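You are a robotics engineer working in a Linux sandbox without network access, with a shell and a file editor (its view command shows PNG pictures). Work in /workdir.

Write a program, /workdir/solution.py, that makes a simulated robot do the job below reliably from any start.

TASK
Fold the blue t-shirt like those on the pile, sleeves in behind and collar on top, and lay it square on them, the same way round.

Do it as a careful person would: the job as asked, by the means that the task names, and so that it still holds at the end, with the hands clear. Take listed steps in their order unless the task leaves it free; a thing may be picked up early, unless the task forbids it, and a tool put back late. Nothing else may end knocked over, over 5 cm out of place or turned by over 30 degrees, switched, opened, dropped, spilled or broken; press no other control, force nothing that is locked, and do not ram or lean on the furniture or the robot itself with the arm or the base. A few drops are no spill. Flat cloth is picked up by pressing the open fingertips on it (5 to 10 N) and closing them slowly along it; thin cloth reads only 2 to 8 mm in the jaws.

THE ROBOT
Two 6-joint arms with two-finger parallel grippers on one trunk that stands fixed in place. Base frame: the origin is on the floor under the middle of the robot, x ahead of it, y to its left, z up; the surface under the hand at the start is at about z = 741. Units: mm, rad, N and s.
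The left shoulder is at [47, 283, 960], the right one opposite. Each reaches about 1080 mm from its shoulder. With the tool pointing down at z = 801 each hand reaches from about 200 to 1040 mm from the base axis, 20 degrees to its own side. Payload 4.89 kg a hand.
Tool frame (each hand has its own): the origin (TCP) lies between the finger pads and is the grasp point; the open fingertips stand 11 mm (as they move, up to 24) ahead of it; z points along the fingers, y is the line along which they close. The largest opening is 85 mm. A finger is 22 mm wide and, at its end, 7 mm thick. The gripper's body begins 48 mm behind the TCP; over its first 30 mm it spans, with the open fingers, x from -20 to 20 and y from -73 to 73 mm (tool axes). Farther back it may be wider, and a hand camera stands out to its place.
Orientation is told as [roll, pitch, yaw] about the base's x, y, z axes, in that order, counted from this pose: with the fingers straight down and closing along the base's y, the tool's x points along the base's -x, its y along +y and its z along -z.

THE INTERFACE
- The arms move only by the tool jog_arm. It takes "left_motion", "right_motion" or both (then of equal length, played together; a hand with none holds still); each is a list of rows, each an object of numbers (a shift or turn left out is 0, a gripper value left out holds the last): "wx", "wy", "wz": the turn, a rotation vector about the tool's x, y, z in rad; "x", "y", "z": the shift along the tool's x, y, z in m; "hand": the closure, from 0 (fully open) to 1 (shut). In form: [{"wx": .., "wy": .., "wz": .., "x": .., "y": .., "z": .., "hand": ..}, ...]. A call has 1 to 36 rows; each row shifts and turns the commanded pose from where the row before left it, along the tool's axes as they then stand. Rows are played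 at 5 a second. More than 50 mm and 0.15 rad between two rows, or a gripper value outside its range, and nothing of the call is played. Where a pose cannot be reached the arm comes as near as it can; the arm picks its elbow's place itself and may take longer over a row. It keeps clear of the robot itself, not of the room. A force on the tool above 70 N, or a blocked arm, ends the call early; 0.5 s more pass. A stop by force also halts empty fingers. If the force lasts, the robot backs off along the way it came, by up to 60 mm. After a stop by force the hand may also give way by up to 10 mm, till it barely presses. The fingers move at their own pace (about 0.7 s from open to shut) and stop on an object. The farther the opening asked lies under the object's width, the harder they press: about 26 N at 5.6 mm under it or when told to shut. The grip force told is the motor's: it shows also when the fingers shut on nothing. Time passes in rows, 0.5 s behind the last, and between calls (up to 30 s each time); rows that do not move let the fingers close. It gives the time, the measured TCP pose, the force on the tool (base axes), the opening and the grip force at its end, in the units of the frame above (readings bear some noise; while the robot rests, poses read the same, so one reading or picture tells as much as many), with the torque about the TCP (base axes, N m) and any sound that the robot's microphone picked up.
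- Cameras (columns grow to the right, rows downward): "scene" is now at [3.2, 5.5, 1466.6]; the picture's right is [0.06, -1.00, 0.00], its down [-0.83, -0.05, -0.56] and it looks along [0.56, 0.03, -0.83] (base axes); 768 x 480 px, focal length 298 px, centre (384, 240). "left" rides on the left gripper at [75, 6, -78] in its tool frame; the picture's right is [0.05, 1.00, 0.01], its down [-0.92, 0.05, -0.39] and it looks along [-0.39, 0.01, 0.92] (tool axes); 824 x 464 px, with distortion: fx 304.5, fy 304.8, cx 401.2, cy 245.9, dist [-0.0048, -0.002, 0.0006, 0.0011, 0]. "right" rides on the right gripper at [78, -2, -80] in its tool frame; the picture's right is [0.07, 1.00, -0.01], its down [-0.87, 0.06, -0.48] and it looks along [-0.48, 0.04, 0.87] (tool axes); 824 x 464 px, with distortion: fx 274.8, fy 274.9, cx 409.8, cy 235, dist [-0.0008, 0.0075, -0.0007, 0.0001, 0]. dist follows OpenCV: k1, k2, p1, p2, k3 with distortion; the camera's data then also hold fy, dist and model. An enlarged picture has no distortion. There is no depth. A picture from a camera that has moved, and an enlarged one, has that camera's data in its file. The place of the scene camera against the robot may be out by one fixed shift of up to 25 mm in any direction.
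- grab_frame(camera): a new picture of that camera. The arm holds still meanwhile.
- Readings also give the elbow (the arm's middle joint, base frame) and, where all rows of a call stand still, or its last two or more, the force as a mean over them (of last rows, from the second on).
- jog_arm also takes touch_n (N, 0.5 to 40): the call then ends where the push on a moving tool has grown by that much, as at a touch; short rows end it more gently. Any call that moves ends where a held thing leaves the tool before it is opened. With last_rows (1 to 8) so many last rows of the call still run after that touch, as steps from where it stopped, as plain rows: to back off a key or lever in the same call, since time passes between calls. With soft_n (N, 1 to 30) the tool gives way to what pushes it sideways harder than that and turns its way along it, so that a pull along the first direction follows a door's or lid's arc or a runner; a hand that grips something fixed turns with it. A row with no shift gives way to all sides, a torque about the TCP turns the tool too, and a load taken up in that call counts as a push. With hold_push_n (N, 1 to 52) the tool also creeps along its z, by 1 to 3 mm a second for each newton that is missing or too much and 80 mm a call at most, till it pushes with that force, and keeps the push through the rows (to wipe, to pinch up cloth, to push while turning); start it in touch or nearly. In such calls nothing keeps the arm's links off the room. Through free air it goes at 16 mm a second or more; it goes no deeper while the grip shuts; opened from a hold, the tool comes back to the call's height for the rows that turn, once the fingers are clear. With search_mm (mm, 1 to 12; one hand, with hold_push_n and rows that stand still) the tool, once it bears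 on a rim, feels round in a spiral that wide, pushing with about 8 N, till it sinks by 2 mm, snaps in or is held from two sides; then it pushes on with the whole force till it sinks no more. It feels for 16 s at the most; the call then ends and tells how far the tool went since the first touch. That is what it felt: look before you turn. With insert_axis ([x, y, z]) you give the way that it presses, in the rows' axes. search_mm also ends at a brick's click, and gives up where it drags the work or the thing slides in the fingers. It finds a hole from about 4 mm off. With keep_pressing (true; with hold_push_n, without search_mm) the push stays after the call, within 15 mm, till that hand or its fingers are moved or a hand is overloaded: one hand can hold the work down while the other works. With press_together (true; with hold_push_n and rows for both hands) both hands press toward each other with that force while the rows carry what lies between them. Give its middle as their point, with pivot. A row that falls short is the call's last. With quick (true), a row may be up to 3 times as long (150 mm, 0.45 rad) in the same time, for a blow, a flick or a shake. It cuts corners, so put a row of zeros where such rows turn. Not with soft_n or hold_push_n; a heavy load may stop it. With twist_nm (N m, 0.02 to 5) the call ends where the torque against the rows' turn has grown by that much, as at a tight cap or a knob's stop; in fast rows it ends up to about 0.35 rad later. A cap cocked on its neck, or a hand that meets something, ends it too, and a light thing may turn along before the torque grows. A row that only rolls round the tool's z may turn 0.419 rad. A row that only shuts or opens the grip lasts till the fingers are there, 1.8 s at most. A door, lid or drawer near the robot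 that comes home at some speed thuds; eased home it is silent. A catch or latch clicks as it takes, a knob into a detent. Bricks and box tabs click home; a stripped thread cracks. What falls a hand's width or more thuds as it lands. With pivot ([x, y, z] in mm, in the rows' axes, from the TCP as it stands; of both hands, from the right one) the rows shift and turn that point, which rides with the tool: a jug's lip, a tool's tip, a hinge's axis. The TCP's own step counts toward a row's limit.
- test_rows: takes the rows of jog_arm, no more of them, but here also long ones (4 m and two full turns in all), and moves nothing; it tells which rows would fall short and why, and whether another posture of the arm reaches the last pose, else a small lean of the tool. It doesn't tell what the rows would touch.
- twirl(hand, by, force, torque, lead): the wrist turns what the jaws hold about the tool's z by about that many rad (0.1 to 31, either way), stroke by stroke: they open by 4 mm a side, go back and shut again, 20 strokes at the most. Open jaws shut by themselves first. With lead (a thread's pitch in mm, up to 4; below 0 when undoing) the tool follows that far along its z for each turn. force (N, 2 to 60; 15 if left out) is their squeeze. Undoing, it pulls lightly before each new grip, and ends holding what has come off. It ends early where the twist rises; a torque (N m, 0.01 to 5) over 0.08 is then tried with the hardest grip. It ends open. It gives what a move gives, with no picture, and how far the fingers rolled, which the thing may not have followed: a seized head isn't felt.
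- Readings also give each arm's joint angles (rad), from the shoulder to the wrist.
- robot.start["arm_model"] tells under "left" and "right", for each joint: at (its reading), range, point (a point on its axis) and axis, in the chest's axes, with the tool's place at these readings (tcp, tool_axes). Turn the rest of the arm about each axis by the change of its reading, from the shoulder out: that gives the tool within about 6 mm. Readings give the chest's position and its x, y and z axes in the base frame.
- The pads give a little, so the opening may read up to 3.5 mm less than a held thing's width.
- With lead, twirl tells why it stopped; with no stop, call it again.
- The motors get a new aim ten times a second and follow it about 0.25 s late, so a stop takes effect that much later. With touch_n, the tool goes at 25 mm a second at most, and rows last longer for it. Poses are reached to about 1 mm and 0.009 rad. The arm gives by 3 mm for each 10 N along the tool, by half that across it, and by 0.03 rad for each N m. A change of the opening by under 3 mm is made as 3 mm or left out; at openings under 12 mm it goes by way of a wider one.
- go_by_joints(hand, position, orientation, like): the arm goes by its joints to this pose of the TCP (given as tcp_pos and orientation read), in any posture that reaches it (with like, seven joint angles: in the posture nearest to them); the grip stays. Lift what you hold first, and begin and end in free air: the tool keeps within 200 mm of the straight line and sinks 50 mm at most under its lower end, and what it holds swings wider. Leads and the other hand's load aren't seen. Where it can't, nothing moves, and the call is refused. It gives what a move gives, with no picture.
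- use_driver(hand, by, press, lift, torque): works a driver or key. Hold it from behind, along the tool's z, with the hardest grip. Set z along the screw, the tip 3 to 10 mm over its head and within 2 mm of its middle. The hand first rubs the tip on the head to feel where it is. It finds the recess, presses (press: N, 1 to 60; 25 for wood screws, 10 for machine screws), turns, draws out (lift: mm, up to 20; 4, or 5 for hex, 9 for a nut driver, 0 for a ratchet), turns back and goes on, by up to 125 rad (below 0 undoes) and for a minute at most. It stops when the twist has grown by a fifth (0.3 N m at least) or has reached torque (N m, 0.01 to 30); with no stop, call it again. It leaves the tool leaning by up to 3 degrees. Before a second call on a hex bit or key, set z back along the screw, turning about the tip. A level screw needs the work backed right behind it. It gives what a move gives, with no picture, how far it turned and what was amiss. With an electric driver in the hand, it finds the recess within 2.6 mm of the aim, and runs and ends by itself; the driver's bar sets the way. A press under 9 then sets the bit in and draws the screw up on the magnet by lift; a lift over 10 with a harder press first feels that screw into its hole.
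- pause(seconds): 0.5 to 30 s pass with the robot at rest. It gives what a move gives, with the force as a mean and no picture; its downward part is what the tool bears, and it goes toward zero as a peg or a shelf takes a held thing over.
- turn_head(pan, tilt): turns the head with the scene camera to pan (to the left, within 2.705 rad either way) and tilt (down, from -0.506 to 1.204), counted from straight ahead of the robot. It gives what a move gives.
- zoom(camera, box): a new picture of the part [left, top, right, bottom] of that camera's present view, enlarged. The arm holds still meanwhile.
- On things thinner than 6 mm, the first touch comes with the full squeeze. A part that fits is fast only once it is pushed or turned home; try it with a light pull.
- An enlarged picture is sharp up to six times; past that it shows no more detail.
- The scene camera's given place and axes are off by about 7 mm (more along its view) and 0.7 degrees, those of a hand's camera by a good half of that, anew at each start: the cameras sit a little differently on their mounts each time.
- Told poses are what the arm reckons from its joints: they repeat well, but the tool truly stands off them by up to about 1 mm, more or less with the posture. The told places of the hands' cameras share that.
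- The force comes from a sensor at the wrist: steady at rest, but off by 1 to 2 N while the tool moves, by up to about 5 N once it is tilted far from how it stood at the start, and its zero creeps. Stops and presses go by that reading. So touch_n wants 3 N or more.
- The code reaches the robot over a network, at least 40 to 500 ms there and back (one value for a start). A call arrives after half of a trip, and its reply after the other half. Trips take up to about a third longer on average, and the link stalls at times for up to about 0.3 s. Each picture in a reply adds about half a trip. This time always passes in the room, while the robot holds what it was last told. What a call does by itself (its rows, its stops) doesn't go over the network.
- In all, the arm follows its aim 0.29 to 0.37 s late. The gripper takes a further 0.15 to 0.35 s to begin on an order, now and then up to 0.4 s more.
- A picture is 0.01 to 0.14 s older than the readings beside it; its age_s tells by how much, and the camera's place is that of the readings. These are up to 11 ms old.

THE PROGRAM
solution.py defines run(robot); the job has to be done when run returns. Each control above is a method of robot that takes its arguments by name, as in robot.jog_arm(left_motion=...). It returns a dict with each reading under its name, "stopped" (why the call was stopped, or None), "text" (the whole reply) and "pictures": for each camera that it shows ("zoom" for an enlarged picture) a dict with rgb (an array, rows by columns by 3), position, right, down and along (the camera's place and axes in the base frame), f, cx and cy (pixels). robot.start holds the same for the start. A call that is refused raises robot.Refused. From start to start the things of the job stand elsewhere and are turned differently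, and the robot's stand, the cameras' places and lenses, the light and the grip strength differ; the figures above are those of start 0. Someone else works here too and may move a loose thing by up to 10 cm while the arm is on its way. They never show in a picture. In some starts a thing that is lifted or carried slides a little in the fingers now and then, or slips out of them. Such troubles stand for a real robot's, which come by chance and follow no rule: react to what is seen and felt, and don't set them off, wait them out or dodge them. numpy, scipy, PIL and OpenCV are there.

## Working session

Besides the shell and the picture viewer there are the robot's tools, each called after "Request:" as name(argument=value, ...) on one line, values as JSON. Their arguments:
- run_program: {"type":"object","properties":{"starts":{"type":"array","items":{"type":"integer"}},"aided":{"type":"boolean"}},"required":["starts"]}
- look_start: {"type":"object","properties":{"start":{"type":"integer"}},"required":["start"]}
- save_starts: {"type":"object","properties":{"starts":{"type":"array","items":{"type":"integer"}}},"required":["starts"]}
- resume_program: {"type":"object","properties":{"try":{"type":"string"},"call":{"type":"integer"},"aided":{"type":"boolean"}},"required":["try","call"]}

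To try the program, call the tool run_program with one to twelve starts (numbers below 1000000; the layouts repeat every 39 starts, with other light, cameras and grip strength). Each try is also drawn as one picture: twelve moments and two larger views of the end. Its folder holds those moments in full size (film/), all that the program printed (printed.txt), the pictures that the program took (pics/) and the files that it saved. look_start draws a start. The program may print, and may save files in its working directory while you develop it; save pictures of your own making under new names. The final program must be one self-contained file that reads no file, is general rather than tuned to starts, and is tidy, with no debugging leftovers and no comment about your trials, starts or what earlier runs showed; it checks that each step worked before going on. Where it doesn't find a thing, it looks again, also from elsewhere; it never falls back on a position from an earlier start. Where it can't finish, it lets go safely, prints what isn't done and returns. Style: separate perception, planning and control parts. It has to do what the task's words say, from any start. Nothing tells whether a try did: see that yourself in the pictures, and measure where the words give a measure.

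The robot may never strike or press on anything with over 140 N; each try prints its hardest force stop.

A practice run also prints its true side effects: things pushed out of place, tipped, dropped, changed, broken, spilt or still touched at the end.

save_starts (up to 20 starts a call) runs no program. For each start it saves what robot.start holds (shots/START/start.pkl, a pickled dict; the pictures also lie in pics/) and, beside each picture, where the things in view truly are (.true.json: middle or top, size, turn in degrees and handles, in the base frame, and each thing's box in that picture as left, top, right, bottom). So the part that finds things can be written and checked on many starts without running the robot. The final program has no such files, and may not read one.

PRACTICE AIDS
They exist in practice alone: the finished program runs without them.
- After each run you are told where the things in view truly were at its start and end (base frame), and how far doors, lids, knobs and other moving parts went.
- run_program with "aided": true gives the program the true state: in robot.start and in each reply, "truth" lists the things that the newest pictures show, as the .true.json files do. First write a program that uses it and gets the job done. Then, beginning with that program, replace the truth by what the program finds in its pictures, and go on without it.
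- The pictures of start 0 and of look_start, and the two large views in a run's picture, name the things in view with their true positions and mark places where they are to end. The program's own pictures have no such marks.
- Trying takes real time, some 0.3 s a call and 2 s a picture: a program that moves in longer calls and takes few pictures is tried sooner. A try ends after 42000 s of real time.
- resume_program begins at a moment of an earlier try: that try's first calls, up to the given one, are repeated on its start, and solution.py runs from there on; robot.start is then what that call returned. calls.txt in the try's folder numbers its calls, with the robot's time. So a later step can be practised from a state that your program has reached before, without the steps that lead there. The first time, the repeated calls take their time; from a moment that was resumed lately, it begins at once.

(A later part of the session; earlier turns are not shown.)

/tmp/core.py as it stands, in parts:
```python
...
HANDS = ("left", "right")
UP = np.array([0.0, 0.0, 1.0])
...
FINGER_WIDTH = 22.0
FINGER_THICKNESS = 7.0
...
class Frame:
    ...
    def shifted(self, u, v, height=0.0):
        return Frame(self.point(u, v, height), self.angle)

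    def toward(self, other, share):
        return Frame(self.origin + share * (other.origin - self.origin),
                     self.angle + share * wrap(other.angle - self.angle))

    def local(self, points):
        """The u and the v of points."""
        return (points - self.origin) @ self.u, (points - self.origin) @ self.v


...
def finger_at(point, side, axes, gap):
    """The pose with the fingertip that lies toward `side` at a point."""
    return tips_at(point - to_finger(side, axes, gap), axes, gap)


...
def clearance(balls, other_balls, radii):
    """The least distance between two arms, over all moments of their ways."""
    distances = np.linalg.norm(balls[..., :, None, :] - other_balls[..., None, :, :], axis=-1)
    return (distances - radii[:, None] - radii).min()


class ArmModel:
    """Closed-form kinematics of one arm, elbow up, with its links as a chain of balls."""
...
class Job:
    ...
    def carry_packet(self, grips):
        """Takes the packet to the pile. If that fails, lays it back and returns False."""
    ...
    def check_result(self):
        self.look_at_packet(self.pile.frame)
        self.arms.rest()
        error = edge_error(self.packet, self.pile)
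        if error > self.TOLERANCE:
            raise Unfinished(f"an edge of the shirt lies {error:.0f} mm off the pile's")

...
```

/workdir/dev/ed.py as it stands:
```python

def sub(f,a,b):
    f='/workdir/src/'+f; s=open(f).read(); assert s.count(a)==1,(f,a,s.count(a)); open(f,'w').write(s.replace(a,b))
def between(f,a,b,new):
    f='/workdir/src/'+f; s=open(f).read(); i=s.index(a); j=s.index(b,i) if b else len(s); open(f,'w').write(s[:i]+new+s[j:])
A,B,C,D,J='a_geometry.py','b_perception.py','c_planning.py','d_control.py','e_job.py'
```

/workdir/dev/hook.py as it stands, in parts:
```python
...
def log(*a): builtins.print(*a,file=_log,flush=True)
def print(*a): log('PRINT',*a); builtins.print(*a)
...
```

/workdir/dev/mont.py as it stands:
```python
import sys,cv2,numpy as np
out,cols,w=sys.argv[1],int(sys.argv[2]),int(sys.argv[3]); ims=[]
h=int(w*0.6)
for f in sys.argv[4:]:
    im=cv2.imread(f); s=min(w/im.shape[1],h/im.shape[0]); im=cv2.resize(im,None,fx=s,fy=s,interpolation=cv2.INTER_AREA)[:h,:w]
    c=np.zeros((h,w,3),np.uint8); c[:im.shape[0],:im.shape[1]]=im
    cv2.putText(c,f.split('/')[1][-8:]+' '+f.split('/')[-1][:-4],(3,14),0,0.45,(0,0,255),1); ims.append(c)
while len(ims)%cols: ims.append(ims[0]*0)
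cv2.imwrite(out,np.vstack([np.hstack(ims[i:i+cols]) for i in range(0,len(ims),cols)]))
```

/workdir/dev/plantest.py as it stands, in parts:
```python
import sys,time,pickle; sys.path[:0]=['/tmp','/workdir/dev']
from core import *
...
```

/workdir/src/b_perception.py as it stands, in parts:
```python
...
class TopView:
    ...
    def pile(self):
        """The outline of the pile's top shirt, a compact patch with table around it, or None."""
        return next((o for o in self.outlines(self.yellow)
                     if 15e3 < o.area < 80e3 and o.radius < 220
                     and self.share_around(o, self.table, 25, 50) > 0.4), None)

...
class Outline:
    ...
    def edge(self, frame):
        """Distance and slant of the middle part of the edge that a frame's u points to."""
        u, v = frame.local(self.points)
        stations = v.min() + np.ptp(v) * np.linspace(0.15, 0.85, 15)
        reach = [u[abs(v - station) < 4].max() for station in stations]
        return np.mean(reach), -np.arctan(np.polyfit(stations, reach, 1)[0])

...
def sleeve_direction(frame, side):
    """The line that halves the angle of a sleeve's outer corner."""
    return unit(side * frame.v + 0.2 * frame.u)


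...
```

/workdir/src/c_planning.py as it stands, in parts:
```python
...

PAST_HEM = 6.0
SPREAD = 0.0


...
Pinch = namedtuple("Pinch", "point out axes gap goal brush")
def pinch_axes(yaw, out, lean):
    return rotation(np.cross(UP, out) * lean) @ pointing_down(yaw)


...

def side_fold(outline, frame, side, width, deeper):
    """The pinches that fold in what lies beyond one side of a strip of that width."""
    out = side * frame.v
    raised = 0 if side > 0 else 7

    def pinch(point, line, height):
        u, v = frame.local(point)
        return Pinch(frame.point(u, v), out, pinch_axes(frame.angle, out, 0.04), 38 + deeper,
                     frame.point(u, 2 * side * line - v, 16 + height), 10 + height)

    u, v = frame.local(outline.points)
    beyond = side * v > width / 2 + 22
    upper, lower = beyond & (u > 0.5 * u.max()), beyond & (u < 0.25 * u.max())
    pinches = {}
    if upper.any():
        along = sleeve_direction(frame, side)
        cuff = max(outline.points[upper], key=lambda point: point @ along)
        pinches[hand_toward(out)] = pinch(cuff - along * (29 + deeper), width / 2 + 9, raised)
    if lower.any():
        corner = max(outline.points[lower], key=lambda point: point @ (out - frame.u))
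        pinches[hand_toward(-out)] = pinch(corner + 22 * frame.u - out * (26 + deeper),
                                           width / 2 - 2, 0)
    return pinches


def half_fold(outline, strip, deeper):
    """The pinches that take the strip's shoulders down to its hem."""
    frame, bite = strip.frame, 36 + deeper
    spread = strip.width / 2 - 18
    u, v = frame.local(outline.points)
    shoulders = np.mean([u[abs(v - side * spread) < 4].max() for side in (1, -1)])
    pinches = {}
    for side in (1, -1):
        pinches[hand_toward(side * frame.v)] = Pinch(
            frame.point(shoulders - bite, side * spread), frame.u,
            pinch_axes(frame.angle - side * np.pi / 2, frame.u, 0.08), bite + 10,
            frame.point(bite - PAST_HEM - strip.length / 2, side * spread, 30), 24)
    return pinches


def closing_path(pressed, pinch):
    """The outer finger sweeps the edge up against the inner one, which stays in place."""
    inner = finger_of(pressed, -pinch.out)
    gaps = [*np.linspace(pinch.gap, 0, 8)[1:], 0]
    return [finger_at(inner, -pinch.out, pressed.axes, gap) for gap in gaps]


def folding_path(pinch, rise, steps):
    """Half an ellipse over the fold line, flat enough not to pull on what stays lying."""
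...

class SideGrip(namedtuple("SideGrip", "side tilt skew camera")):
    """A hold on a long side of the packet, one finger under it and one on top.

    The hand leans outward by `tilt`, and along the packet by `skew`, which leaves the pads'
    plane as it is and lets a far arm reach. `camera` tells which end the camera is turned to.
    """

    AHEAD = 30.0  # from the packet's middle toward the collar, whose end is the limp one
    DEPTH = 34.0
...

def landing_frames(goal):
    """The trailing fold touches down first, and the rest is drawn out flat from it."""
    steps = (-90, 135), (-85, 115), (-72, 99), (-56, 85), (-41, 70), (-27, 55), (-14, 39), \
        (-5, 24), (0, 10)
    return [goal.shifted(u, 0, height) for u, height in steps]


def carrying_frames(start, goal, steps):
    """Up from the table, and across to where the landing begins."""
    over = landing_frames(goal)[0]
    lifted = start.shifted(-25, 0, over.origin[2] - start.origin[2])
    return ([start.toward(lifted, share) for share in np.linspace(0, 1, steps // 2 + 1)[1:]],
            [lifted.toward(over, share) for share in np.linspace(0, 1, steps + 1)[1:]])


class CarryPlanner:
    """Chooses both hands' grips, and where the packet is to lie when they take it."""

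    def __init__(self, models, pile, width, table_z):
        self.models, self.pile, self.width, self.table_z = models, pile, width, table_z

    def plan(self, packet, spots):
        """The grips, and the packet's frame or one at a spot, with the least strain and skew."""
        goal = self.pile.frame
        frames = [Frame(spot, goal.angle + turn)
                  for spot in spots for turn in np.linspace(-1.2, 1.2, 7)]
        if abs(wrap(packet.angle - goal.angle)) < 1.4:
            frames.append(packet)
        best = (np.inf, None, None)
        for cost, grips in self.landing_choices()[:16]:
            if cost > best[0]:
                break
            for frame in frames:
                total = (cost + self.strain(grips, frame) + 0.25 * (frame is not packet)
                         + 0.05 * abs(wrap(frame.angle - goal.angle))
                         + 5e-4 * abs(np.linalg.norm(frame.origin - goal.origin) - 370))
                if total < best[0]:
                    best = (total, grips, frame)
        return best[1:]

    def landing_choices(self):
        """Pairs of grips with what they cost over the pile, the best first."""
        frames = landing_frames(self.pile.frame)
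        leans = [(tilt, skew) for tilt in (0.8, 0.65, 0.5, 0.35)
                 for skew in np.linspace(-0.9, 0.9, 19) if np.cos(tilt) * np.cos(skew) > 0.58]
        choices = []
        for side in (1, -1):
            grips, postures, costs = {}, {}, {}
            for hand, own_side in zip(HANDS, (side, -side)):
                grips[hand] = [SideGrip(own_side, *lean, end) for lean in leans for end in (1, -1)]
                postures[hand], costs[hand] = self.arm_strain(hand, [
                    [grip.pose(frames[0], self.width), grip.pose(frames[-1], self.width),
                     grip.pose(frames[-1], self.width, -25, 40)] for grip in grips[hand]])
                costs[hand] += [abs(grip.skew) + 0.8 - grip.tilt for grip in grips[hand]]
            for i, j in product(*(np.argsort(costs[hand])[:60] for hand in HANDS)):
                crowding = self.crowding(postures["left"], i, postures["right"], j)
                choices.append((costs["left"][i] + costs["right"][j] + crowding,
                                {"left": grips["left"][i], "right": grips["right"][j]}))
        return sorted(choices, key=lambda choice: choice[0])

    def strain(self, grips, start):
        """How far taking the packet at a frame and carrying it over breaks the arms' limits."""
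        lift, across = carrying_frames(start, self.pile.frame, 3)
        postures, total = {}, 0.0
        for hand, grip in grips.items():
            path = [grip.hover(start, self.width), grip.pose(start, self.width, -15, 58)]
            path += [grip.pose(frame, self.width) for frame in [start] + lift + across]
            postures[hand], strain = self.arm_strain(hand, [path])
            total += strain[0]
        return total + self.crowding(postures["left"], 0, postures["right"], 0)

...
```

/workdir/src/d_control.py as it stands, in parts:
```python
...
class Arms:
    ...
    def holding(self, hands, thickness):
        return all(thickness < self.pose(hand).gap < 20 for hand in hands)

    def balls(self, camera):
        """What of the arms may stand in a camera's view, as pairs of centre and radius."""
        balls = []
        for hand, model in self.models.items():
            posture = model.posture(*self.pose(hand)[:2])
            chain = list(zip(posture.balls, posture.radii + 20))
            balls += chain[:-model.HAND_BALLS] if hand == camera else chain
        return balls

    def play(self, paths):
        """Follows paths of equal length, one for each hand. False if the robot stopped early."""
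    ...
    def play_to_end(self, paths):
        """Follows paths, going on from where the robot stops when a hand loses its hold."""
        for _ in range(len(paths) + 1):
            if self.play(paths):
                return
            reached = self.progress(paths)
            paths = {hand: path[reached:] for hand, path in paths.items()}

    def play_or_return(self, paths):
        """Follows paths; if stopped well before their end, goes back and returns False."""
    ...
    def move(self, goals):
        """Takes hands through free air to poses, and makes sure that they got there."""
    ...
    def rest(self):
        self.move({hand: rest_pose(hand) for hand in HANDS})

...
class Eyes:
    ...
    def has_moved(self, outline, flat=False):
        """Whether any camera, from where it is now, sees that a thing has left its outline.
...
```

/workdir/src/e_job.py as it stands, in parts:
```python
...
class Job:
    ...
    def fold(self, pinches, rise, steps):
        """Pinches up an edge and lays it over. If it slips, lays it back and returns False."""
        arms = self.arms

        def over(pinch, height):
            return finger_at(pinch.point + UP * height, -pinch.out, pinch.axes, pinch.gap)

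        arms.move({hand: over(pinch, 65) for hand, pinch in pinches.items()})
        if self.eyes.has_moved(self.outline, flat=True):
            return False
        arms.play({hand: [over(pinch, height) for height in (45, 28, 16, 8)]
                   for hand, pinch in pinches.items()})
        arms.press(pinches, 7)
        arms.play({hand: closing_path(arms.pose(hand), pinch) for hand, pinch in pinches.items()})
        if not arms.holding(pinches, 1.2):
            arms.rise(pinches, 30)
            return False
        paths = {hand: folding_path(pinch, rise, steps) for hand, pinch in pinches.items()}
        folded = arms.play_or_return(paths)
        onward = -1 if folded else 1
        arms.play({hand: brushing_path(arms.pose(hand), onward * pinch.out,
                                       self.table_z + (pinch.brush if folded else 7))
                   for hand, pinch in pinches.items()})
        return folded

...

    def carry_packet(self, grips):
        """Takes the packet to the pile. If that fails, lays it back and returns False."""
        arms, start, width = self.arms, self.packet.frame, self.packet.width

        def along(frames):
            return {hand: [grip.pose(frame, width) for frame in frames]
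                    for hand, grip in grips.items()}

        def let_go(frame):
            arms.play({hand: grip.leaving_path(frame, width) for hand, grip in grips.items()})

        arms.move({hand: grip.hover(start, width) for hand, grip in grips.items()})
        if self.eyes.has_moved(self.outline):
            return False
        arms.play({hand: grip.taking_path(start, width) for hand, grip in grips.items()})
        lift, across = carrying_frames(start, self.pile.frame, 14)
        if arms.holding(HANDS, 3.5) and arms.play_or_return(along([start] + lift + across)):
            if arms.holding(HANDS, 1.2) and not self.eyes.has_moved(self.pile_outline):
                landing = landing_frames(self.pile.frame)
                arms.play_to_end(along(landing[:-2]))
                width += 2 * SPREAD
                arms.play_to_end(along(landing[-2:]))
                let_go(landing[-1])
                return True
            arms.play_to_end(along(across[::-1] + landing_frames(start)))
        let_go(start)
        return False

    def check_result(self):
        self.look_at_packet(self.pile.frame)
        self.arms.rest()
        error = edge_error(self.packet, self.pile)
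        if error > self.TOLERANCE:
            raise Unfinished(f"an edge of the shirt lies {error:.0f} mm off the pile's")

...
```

View /tmp/m.png

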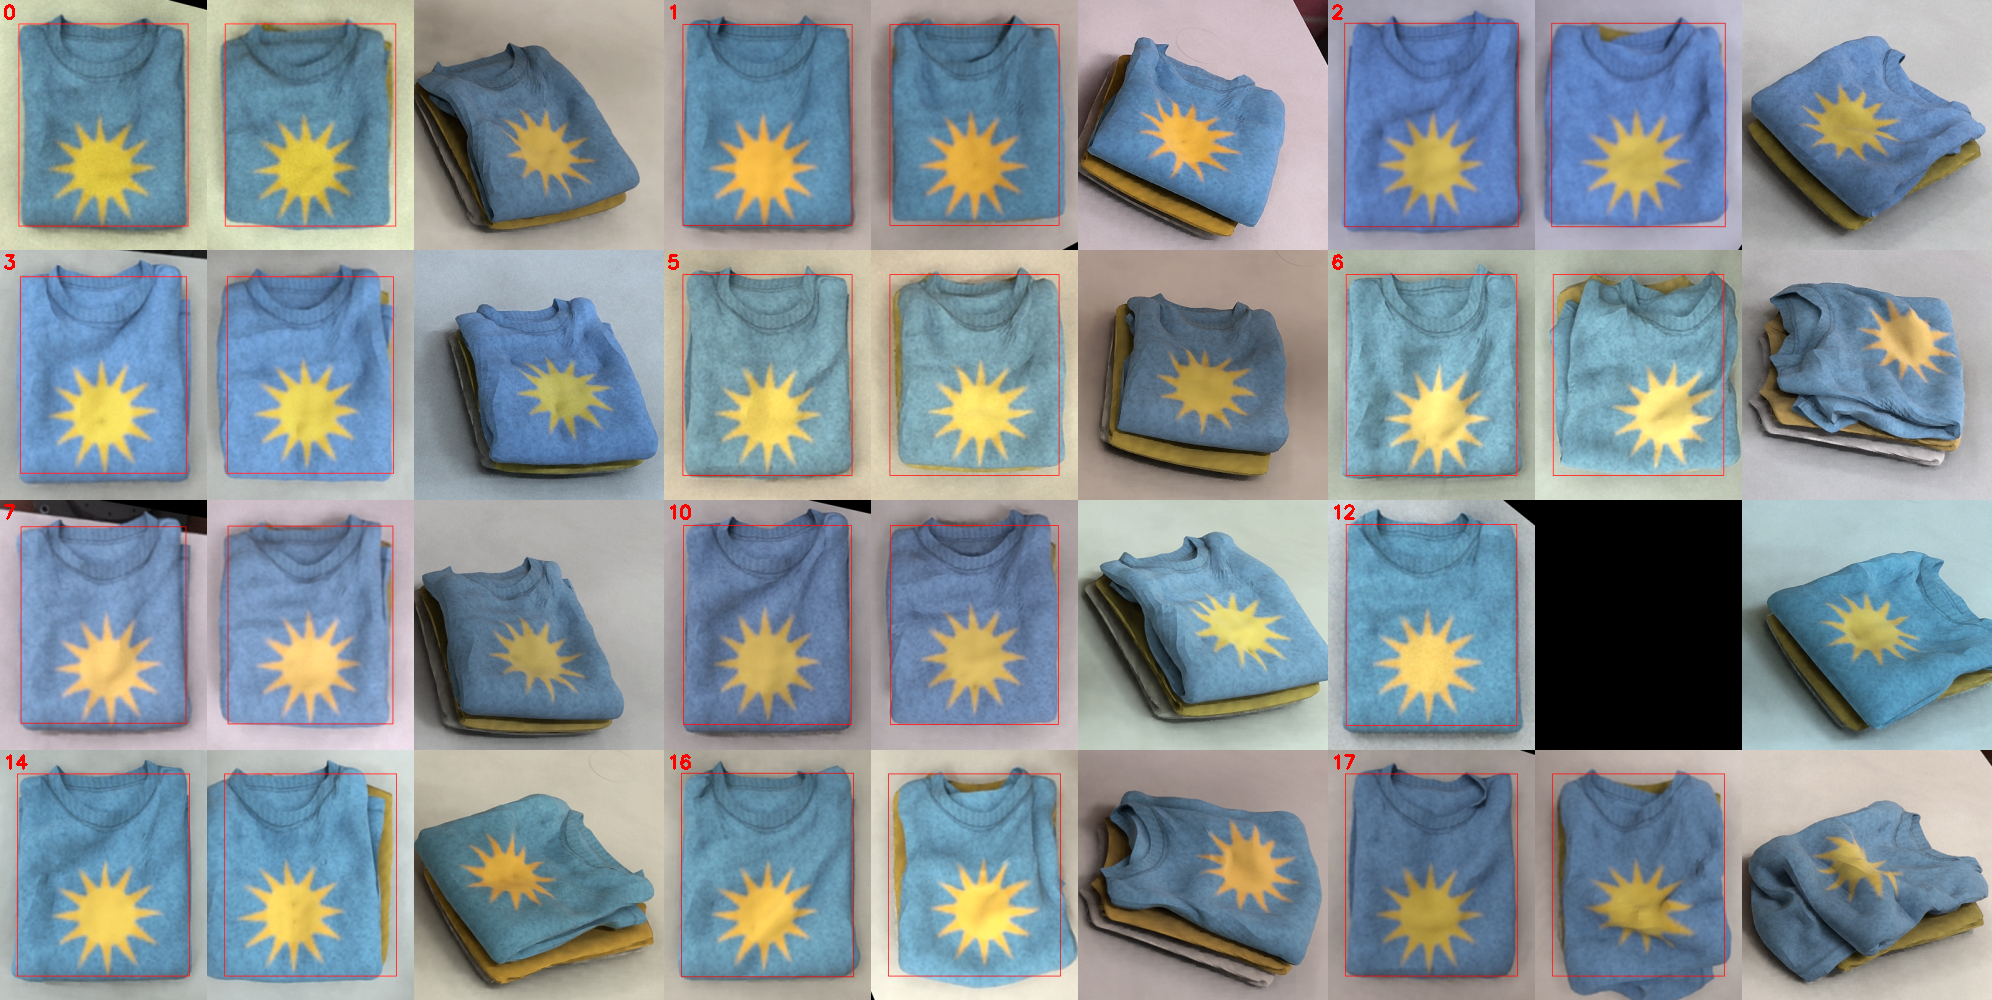

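```bash
cd /workdir; for s in 2 3 5 6 7 10 12 17; do echo == $s; grep -B2 MOVED runs/015_start$s/log.txt | grep -E '^J|MOVED' | cut -c1-40 | tr '\n' ' '; echo; done; grep -A3 -B3 'time: 87.1' runs/015_start12/log.txt | cut -c1-170; grep -E '^J7[0-9]' runs/015_start12/log.txt | cut -c1-170; sed -n '59,62p' runs/015_start12/calls.txt | cut -c1-200; grep 'FOUND' runs/015_start*/log.txt | cut -c1-100
```

```text
== 2
J58 play<play<move t=91.3 rt=557 | l [49 MOVED 60 J74 play<play<move t=124.4 rt=723 | l [7 MOVED 76 
== 3
J71 play<play<move t=110.1 rt=803 | l [6 MOVED 72 
== 5
J71 play<play<move t=111.7 rt=736 | l [7 MOVED 72 
== 6
J71 play<play<move t=122.4 rt=730 | l [4 MOVED 72 J79 play<play<play_or_return t=146.1 rt= MOVED 80 J87 play<play<move t=167.1 rt=1262 | l [ MOVED 88 
== 7
J73 play<play<move t=142.3 rt=828 | l [7 MOVED 74 
== 10
J71 play<play<move t=117.2 rt=750 | l [6 MOVED 72 
== 12
J60 play<play<move t=127.8 rt=628 | l [4 MOVED 61 
== 17
MOVED 77 
J42 press<fold<fold_side t=80.8 rt=261 | l [554, -198, 756] F[0, 0, 2] gap 38.1 | r [863, -97, 756] F[-2, -1, 9] gap 38.4 None
J43 play<play<fold t=84.2 rt=310 | l [543, -182, 759] F[0, -1, 2] gap 2.1 | r [854, -82, 758] F[1, -1, 7] gap 2.1 None
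J44 play<play<play_or_return t=87.1 rt=349 | l [485, -99, 784] F[0, 0, 1] gap 2.1 | r [709, 124, 827] F[0, 0, 0] gap 2.1 None
SHORT right 51.3 0.01 time: 87.1 left_tcp_pos: [484.7, -98.8, 783.5] left_orientation: [0.044, 0.002, 0.608] left_contact_force: [-0.3, -0.5, 0.6] left_moment: [0.07, -0.
SHORT left 12.2 0.0 time: 87.1 left_tcp_pos: [484.7, -98.8, 783.5] left_orientation: [0.044, 0.002, 0.608] left_contact_force: [-0.3, -0.5, 0.6] left_moment: [0.07, -0.03
J45 play<play<fold t=89.3 rt=370 | l [478, -89, 765] F[0, 0, 1] gap 26.1 | r [702, 134, 793] F[0, 0, 0] gap 26.1 None
SHORT right 43.0 0.0 time: 89.3 left_tcp_pos: [478.0, -89.2, 765.4] left_orientation: [0.044, 0.002, 0.606] left_contact_force: [-0.1, 0.0, 0.7] left_moment: [-0.01, -0.0
SHORT left 57.1 0.0 time: 89.3 left_tcp_pos: [478.0, -89.2, 765.4] left_orientation: [0.044, 0.002, 0.606] left_contact_force: [-0.1, 0.0, 0.7] left_moment: [-0.01, -0.03
J72 play<play<play_to_end t=163.8 rt=1011 | l [469, -464, 832] F[3, 1, -2] gap 6.0 | r [598, -411, 834] F[-2, -1, 1] gap 3.9 None
J73 play<play<play_to_end t=165.3 rt=1075 | l [474, -477, 804] F[2, 2, -1] gap 6.0 | r [604, -424, 806] F[-2, -1, 2] gap 3.9 None
J74 play<play<let_go t=168.6 rt=1145 | l [426, -500, 866] F[-1, 1, -2] gap 39.9 | r [649, -405, 864] F[0, 0, 1] gap 39.9 None
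J75 play<play<move t=173.0 rt=1148 | l [426, -450, 882] F[0, 0, -2] gap 85.2 | r [614, -416, 967] F[0, 0, 1] gap 84.9 None
J76 play<play<move t=174.4 rt=1149 | l [426, -450, 882] F[0, 0, -1] gap 85.2 | r [614, -416, 967] F[0, 0, 1] gap 84.9 None
J77 play<play<move t=175.7 rt=1150 | l [426, -450, 882] F[0, 0, -1] gap 85.2 | r [614, -416, 967] F[0, 0, 1] gap 84.9 None
J78 play<play<rise t=178.0 rt=1152 | l [426, -450, 882] F[0, 0, -2] gap 85.2 | r [614, -416, 987] F[0, 0, 1] gap 84.9 None
J79 play<play<move t=185.1 rt=1157 | l [442, 350, 1130] F[0, 0, 0] gap 85.2 | r [440, -351, 1131] F[0, 0, 0] gap 84.9 None
59 119.6 s grab_frame
60 127.8 s jog_arm
61 128.3 s grab_frame
62 133.6 s jog_arm
runs/015_start0/log.txt:FOUND table 741.0 741.0 pile box(412 -384 z783 a13.6 L212 W178) cams [[-1.0,
runs/015_start1/log.txt:FOUND table 749.7 750.0 pile box(500 -536 z791 a-32.7 L211 W178) cams [[-4.0
runs/015_start10/log.txt:FOUND table 737.7 738.0 pile box(542 -536 z779 a10.3 L209 W176) cams [[-2.0
runs/015_start12/log.txt:FOUND table 731.5 731.0 pile box(530 -426 z769 a-66.0 L211 W179) cams [[0.0
runs/015_start14/log.txt:FOUND table 740.7 741.0 pile box(529 -405 z776 a-70.1 L212 W181) cams [[2.0
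runs/015_start16/log.txt:FOUND table 730.5 730.0 pile box(412 -445 z766 a66.7 L213 W181) cams [[-2.0
runs/015_start17/log.txt:FOUND table 747.5 747.0 pile box(533 -484 z784 a-68.7 L212 W180) cams [[1.0
runs/015_start2/log.txt:FOUND table 750.3 750.0 pile box(552 -370 z788 a-56.7 L214 W182) cams [[1.0,
runs/015_start3/log.txt:FOUND table 739.7 740.0 pile box(536 -314 z782 a4.2 L207 W175) cams [[-2.0, 
runs/015_start5/log.txt:FOUND table 741.1 741.0 pile box(512 -293 z783 a-12.3 L211 W178) cams [[-0.0
runs/015_start6/log.txt:FOUND table 737.7 737.0 pile box(491 -350 z775 a77.9 L211 W179) cams [[0.0, 
runs/015_start7/log.txt:FOUND table 738.3 738.0 pile box(514 -424 z783 a0.3 L207 W174) cams [[-3.0, 
```

```bash
cd /workdir; for s in 3 5 17 6; do ls runs/015_start$s/pics | grep png | tail -18 | sed 's/.png//' | tr '\n' ' '; echo; done
```

```text
058_left 059_right 060_scene 069_right 072_left 073_right 074_scene 082_right 084_right 087_left 089_right 091_right 097_left 098_right 099_scene 105_right 107_scene 108_zoom 
059_left 060_right 061_scene 070_right 073_left 074_right 075_scene 082_right 085_right 087_left 090_right 092_right 098_left 099_right 100_scene 106_right 108_scene 109_zoom 
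073_left 074_right 075_scene 082_right 085_right 087_left 088_right 090_scene 094_left 099_right 102_right 104_right 107_left 108_right 109_scene 119_right 121_scene 122_zoom 
070_right 073_left 074_right 075_scene 082_right 085_right 088_left 090_right 093_right 098_left 103_right 106_right 108_left 111_right 113_right 123_right 125_scene 126_zoom 
```

```bash
cd /workdir; python3 dev/mont.py /tmp/m.png 3 520 runs/015_start3/pics/087_left.png runs/015_start5/pics/087_left.png runs/015_start17/pics/094_left.png runs/015_start6/pics/{088,098,108}_left.png
```

```text
(no output)
```

View /tmp/m.png

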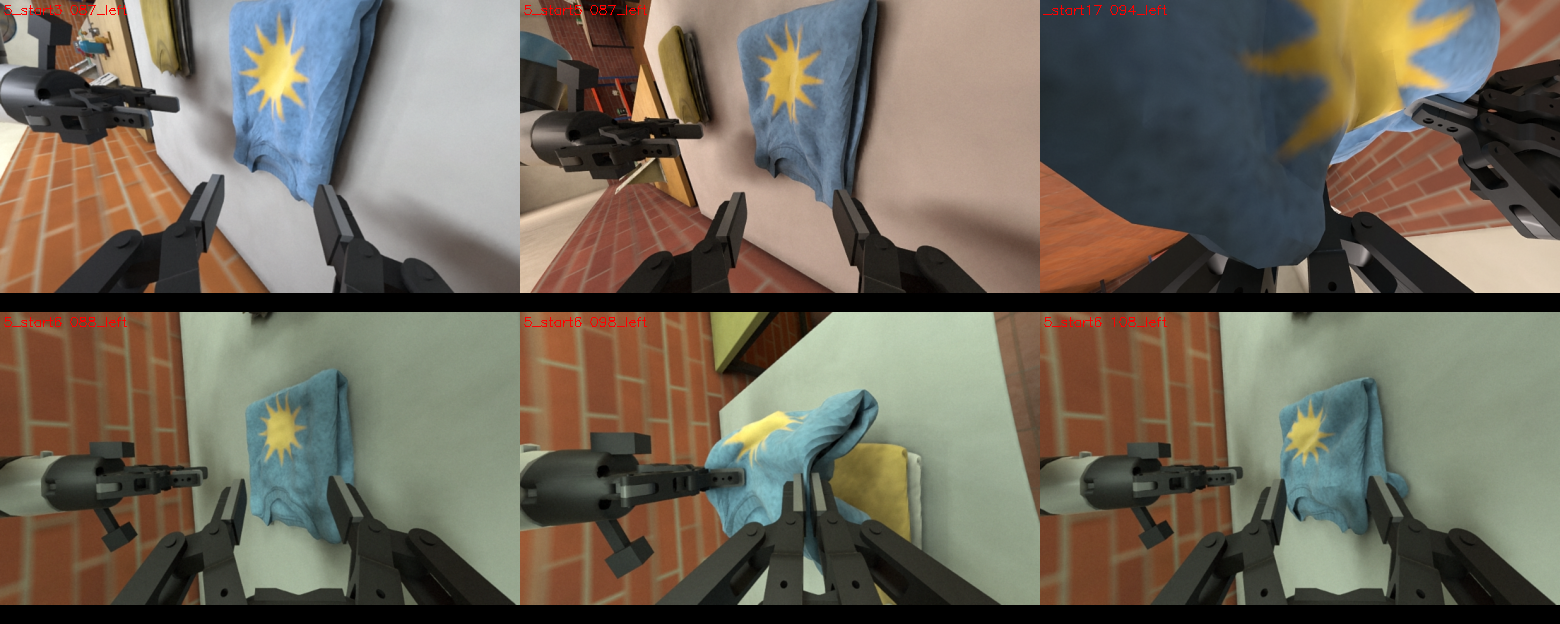

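```bash
cd /workdir; cat > dev/strip.py <<'E'
import sys,glob,re,numpy as np
for d in sorted(glob.glob('/workdir/runs/%s_start*'%sys.argv[1]),key=lambda d:int(d.split('start')[1])):
    L=open(d+'/log.txt').read().splitlines()
    def P(l): 
        m=re.match(r'TRUTH \w+ own (.*) neck (.*) corners (.*) mid (.*) top (.*)',l); return [np.array(eval(x)) for x in m.groups()]
    o=d.split('start')[1]+' '
    for tag,i in (('shirt',1),('packet',0),('final',0)):
        if len(sys.argv)>2 and tag not in sys.argv[2:]: continue
        ls=[l for l in L if l.startswith('TRUTH '+tag)]
        if len(ls)<=i: continue
        own,neck,c,mid,top=P(ls[i]); c=c[np.argsort(c[:,0])]; a=c[:2][np.argsort(c[:2,1])]; b=c[2:][np.argsort(c[2:,1])]
        f=lambda x:','.join(map(str,x))
        if tag=='shirt': o+='hem v %s sh v %s own v %s | '%(f(a[:,1]),f(b[:,1]),f(own[:2,1]))
        else: o+='%s fold u %s v %s col u %s v %s own u %s v %s neck %s z%d/%d | '%(tag[0].upper(),f(a[:,0]),f(a[:,1]),f(b[:,0]),f(b[:,1]),f(own[:2,0]),f(own[:2,1]),f(neck[:2]),mid[2],top)
    print(o)
E
python3 dev/strip.py 015
```

```text
0 hem v -88,79 sh v -80,82 own v -19,10 | P fold u -100,-104 v -83,84 col u 97,98 v -80,84 own u 85,84 v 13,-15 neck 101,1 z13/34 | F fold u -99,-100 v -79,88 col u 97,88 v -76,95 own u 84,86 v 25,-17 neck 100,8 z12/44 | 
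1 hem v -88,78 sh v -82,88 own v -18,8 | P fold u -100,-103 v -90,85 col u 100,104 v -81,77 own u 88,86 v 14,-17 neck 103,6 z13/37 | F fold u -95,-98 v -94,84 col u 97,103 v -82,81 own u 88,88 v 18,-22 neck 102,8 z14/41 | 
2 hem v -90,85 sh v -80,84 own v -22,18 | P fold u -98,-108 v -89,85 col u 100,98 v -81,76 own u 77,76 v 19,-23 neck 102,-4 z12/37 | F fold u -88,-95 v -87,88 col u 104,103 v -79,83 own u 82,70 v 26,-25 neck 100,6 z16/42 | 
3 hem v -86,84 sh v -85,82 own v -18,11 | P fold u -112,-114 v -86,81 col u 107,98 v -75,85 own u 72,70 v 17,-20 neck 103,0 z14/36 | F fold u -103,-104 v -81,85 col u 110,99 v -67,93 own u 78,78 v 25,-30 neck 109,7 z11/37 | 
5 hem v -87,78 sh v -82,82 own v -21,14 | P fold u -93,-103 v -83,84 col u 99,104 v -77,80 own u 82,82 v 16,-20 neck 104,2 z12/34 | F fold u -88,-93 v -89,77 col u 98,94 v -83,79 own u 80,81 v 14,-26 neck 99,-5 z13/38 | 
6 hem v -95,81 sh v -88,85 own v -26,12 | P fold u -103,-102 v -86,91 col u 98,91 v -75,92 own u 85,85 v 23,-16 neck 97,-5 z11/32 | F fold u -92,-93 v -101,78 col u 91,81 v -104,73 own u 76,80 v 74,-27 neck 81,-35 z15/44 | 
7 hem v -95,72 sh v -79,80 own v -29,11 | P fold u -105,-106 v -94,72 col u 82,90 v -96,81 own u 79,80 v 7,-29 neck 100,-5 z13/38 | F fold u -97,-89 v -76,97 col u 110,98 v -69,97 own u 87,88 v 27,-16 neck 106,9 z9/37 | 
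10 hem v -83,83 sh v -84,82 own v -10,17 | P fold u -108,-112 v -80,86 col u 105,98 v -74,81 own u 72,74 v 14,-15 neck 100,-1 z14/36 | F fold u -97,-100 v -87,80 col u 116,102 v -74,81 own u 76,80 v 12,-23 neck 107,-2 z15/43 | 
12 hem v -91,80 sh v -84,87 own v -27,12 | P fold u -104,-105 v -90,93 col u 105,106 v -82,83 own u 81,72 v 22,-23 neck 107,13 z11/34 | F fold u -103,-100 v -97,90 col u 97,104 v -92,75 own u 80,70 v 16,-25 neck 106,3 z15/44 | 
14 hem v -91,83 sh v -87,82 own v -24,15 | P fold u -108,-105 v -86,92 col u 105,96 v -82,83 own u 76,80 v 23,-24 neck 105,-2 z12/35 | F fold u -105,-100 v -64,111 col u 105,91 v -53,112 own u 77,83 v 51,-19 neck 107,26 z16/46 | 
16 hem v -92,79 sh v -87,89 own v -26,17 | P fold u -93,-106 v -89,95 col u 105,95 v -70,87 own u 78,78 v 20,-27 neck 102,10 z11/39 | F fold u -91,-100 v -94,76 col u 100,92 v -83,73 own u 31,75 v -80,-27 neck 72,-6 z17/50 | 
17 hem v -89,72 sh v -81,82 own v -18,15 | P fold u -97,-97 v -79,86 col u 103,102 v -77,80 own u 85,83 v 15,-21 neck 100,1 z12/36 | F fold u -122,-118 v -79,62 col u 100,98 v -73,78 own u -110,73 v -61,-19 neck 94,3 z17/52 | 
```

```bash
cd /workdir; python3 - <<'E'
import sys; sys.path.insert(0,'/workdir/dev')
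from ed import *
# side folds: a list of pinches, shared out by the arm model
between(C,"def side_fold(","def closing_path(",'''def side_fold(outline, frame, side, width, deeper):
    """The pinches that fold in what lies beyond one side of a strip of that width."""
    out = side * frame.v
    raised = 0 if side > 0 else 7

    def pinch(point, line, height):
        u, v = frame.local(point)
        return Pinch(frame.point(u, v), out, pinch_axes(frame.angle, out, 0.04), 38 + deeper,
                     frame.point(u, 2 * side * line - v, 16 + height), 10 + height)

    u, v = frame.local(outline.points)
    beyond = side * v > width / 2 + 22
    upper, lower = beyond & (u > 0.5 * u.max()), beyond & (u < 0.25 * u.max())
    pinches = []
    if upper.any():
        along = sleeve_direction(frame, side)
        cuff = max(outline.points[upper], key=lambda point: point @ along)
        pinches.append(pinch(cuff - along * (29 + deeper), width / 2 + 9, raised))
    if lower.any():
        corner = max(outline.points[lower], key=lambda point: point @ (out - frame.u))
        pinches.append(pinch(corner + 22 * frame.u - out * (26 + deeper),
                             width / 2 - 1 + 2.5 * side, 0))
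    return pinches


def half_fold(outline, strip, deeper):
    """The pinches that take the strip's shoulders down to just past its hem."""
    frame, bite = strip.frame, 36 + deeper
    spread = strip.width / 2 - 18
    u, v = frame.local(outline.points)
    shoulders = np.mean([u[abs(v - side * spread) < 4].max() for side in (1, -1)])
    return [Pinch(frame.point(shoulders - bite, side * spread), frame.u,
                  pinch_axes(frame.angle - side * np.pi / 2, frame.u, 0.08), bite + 10,
                  frame.point(bite - 4 - strip.length / 2, side * spread, 30), 24)
            for side in (1, -1)]


def share_out(pinches, models):
    """Gives each pinch to a hand, so that the arms reach and keep apart."""
    def cost(hands):
        postures = [models[hand].postures([folding_path(pinch, 0.7, 10)])
                    for hand, pinch in zip(hands, pinches)]
        spans = np.array([posture.span.max() for posture in postures])
        room = [clearance(a.balls, b.balls, a.radii) for a, b in zip(postures, postures[1:])]
        return (np.maximum(spans - ArmModel.MAX_SPAN, 0).sum() + 0.01 * spans.max()
                - 4 * min(room + [40]))

    return dict(zip(min(HANDS, HANDS[::-1], key=cost), pinches))


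''')
sub(C,"PAST_HEM = 6.0\nSPREAD = 0.0\n","SPREAD = 4.0\nPAT = 0\n")
between(C,"class SideGrip(","class CarryPlanner",'''def landing_frames(goal):
    """The trailing fold touches down first, and the rest is drawn out flat from it."""
    steps = [(-93, 135), (-88, 115), (-75, 99), (-59, 85), (-44, 70), (-30, 55), (-17, 39),
             (-8, 24), (-3, 10)]
    return [goal.shifted(u, 0, height) for u, height in steps]


class SideGrip(namedtuple("SideGrip", "width side tilt skew camera")):
    """A hold on a long side of a packet of that width, one finger under it and one on top.

    The hand leans outward by `tilt`, and along the packet by `skew`, which leaves the pads'
    plane as it is and lets a far arm reach. `camera` tells which end the camera is turned to.
    """

    AHEAD = 26.0  # from the packet's middle toward the collar, whose end is the limp one
    DEPTH = 36.0
    SCOOP = 25.0
    BEST_TILT = 0.8

    def for_taking(self):
        """The same hold at the tilt that scoops best and keeps the hand's body off the table."""
        return self._replace(tilt=min(self.BEST_TILT, np.arccos(0.56 / np.cos(self.skew))))

    def axes(self, frame):
        inward = -self.side * frame.v * np.sin(self.tilt) - UP * np.cos(self.tilt)
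        z = inward * np.cos(self.skew) + frame.u * np.sin(self.skew)
        x = (frame.u * np.cos(self.skew) - inward * np.sin(self.skew)) * self.camera
        return np.column_stack([x, np.cross(z, x), z])

    def pose(self, frame, depth=DEPTH, gap=0.0, height=0.0):
        """The lower finger skims the frame's plane, `depth` inside the packet's edge."""
        axes = self.axes(frame)
        skim = 0.5 + FINGER_THICKNESS * abs(axes[2, 1]) + FINGER_WIDTH / 2 * abs(axes[2, 0])
        point = frame.point(self.AHEAD + 12 * np.sin(self.skew),
                            self.side * (self.width / 2 - depth), height + skim)
        return finger_at(point, self.side * frame.v, axes, gap)

    def hover(self, frame):
        return self.for_taking().pose(frame, -25, 58, 90)

    def taking_path(self, frame):
        """The lower finger slides under the edge; the upper one draws the top taut as it shuts."""
        pose = self.for_taking().pose
        path = [pose(frame, -15, 58, height) for height in (50, 30, 15, 5, 0)]
        path += [pose(frame, depth, 58) for depth in np.linspace(-3, self.SCOOP, 3)]
        for gap in (56, 48, 40, 32, 24, 16, 8, 0, 0):
            depth = np.interp(gap, [0, 30], [self.DEPTH, self.SCOOP])
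            path.append(pose(frame, depth, gap)._replace(gap=max(gap - 8, 0)))
        return path

    def carrying_path(self, start, goal, steps):
        """Up from where the packet lay, and across to where the landing begins."""
        taking, over = self.for_taking(), landing_frames(goal)[0]
        lifted = start.shifted(-25, 0, over.origin[2] - start.origin[2])
        path = [taking.pose(start.toward(lifted, share))
                for share in np.linspace(0, 1, steps // 2, endpoint=False)]
        for share in np.linspace(0, 1, steps + 1):
            grip = self._replace(tilt=taking.tilt + share * (self.tilt - taking.tilt))
            path.append(grip.pose(lifted.toward(over, share)))
        return path

    def landing_path(self, goal):
        """Down onto a frame, drawing the sides apart at the last."""
        frames = landing_frames(goal)
        return ([self.pose(frame) for frame in frames[:-2]]
                + [self.pose(frame, self.DEPTH - SPREAD) for frame in frames[-2:]])

    def leaving_path(self, frame):
        """The upper finger lifts off the packet, whatever the tilt; the lower one slides out."""
        def pose(out, gap, height=0.0):
            out += SPREAD + gap * (np.cos(self.tilt) - np.cos(self.BEST_TILT))
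            height += gap * (np.sin(self.BEST_TILT) - np.sin(self.tilt))
            return self.pose(frame, self.DEPTH - out, gap, height)._replace(gap=40)

        return ([pose(0, gap) for gap in (0, 20, 40)] + [pose(out, 40) for out in (13, 26, 39, 52)]
                + [pose(56, 40, 50)])

    def smoothing_path(self, frame):
        """The shut fingers stroke the packet's side flat, from the inside out."""
        way = [(-20, 70), (10, 70), (40, 62), (45, 45), (43, 30), (38, PAT), (26, PAT), (14, PAT),
               (2, PAT), (-10, PAT + 4), (-20, 70)]
        return [self.pose(frame, depth, 0, height) for depth, height in way]


''')
sub(C,'''grips[hand] = [SideGrip(own_side, *lean, end) for lean in leans for end in (1, -1)]''','''grips[hand] = [SideGrip(self.width, own_side, *lean, end)
                               for lean in leans for end in (1, -1)]''')
sub(C,'''                    [grip.pose(frames[0], self.width), grip.pose(frames[-1], self.width),
                     grip.pose(frames[-1], self.width, -25, 40)] for grip in grips[hand]])''','''                    [grip.pose(frames[0]), grip.pose(frames[-1]), grip.pose(frames[-1], -25, 40)]
                    for grip in grips[hand]])''')
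sub(C,"for skew in np.linspace(-0.9, 0.9, 19) if","for skew in np.linspace(-0.8, 0.8, 17) if")
between(C,"        lift, across = carrying_frames(start, self.pile.frame, 3)","            postures[hand], strain =",'''        postures, total = {}, 0.0
        for hand, grip in grips.items():
            path = [grip.hover(start), grip.for_taking().pose(start, -15, 58),
                    *grip.carrying_path(start, self.pile.frame, 4)]
''')
# control: own fingers hide what is behind them
sub(D,'''            balls += chain[:-model.HAND_BALLS] if hand == camera else chain
''','''            balls += chain[:-model.HAND_BALLS] if hand == camera else chain
            balls += [(pose.tcp + pose.axes @ [0, side * (pose.gap / 2 + 4), z], 20)
                      for side in (1, -1) for z in (12, -4, -20, -36)]
''')
sub(D,'''            posture = model.posture(*self.pose(hand)[:2])
''','''            pose = self.pose(hand)
            posture = model.posture(pose.tcp, pose.axes)
''')
sub(J,'''        """Pinches up an edge and lays it over. If it slips, lays it back and returns False."""
        arms = self.arms
''','''        """Pinches up an edge and lays it over. If it slips, lays it back and returns False."""
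        arms = self.arms
        pinches = share_out(pinches, arms.models)
''')
between(J,"    def carry_packet(","    def check_result(",'''    def carry_packet(self, grips):
        """Takes the packet to the pile. If that fails, lays it back and returns False."""
        arms, start, goal = self.arms, self.packet.frame, self.pile.frame

        def both(plan, *args):
            return {hand: plan(grip, *args) for hand, grip in grips.items()}

        arms.move(both(SideGrip.hover, start))
        if self.eyes.has_moved(self.outline) or self.eyes.has_moved(self.pile_outline):
            return False
        arms.play(both(SideGrip.taking_path, start))
        if not (arms.holding(HANDS, 3.5)
                and arms.play_or_return(both(SideGrip.carrying_path, start, goal, 14))):
            arms.play(both(lambda grip: grip.for_taking().leaving_path(start)))
            return False
        arms.play_to_end(both(SideGrip.landing_path, goal))
        arms.play(both(SideGrip.leaving_path, landing_frames(goal)[-1]))
        if PAT:
            arms.play(both(SideGrip.smoothing_path, goal))
        arms.rest()
        return True

''')
E
cat dev/plantest.py; cat dev/piles.py | head -30
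```

```text
import sys,time,pickle; sys.path[:0]=['/tmp','/workdir/dev']
from core import *
from piles import out
st=pickle.load(open('/workdir/shots/0/start.pkl','rb')); M={h:ArmModel(st,h) for h in HANDS}
for s,x,y,a,hx,hy,sa,z in out:
    t=time.time(); F=Frame([hx,hy,z],sa); pl=CarryPlanner(M,Box(Frame([x,y,z+38],a),212,180),180,z)
    g,K=pl.plan([F.point(u,v) for u in (150,220,290) for v in (-70,0,70,140)]); t=time.time()-t
    c=[c for c,gg in pl.landing_choices() if gg==g][0]-sum(abs(q.skew)+.8-q.tilt for q in g.values())
    print(s,round(np.degrees(a)),*[np.round(q,2).tolist() for q in g.values()],np.round(K.origin[:2]),round(np.degrees(K.angle)),'land %.2f carry %.2f t %.1f'%(c,pl.strain(g,K),t))
import json,numpy as np
out=[]
for s in range(20):
    T=[]
    for c in ('scene','right','left'):
        T+=json.load(open(f'/workdir/shots/{s}/pics/000_{c}.true.json'))['things']
    P=[t for t in T if t['name'].startswith('folded')]
    sh=[t for t in T if t['name'].startswith('blue')][0]
    oc=np.array(sh['own_corners']); hm=(oc[0]+oc[1])/2; d=np.array(sh['neck'])-hm; sa=np.arctan2(d[1],d[0])
    if not P: print(s,'none'); continue
    p=max(P,key=lambda t:t['top_z']); c=np.array(p['corners'])
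    i=int(np.argmin(np.linalg.norm((c-np.roll(c,-1,0))[:,:2],axis=1))); c=np.roll(c,-i,0)
    a=(c[0]+c[1])/2; d2=(c[2]+c[3])/2-a; ang=np.arctan2(d2[1],d2[0]); m=a+d2/np.linalg.norm(d2)*107
    out.append((s,m[0],m[1],ang,hm[0],hm[1],sa,hm[2]-2))
    if __name__=='__main__': print(s,np.round(m[:2]),round(np.degrees(ang)),'dL',round(np.hypot(m[0]-60,m[1]-420)),'dR',round(np.hypot(m[0]-60,m[1]+420)),'h',p['top_z']-hm[2]+2,len({tuple(t['centre']) for t in P}),'shirt',np.round(hm[:2]),round(np.degrees(sa)),round(np.linalg.norm(d)),round(np.linalg.norm(oc[0]-oc[1])))
```

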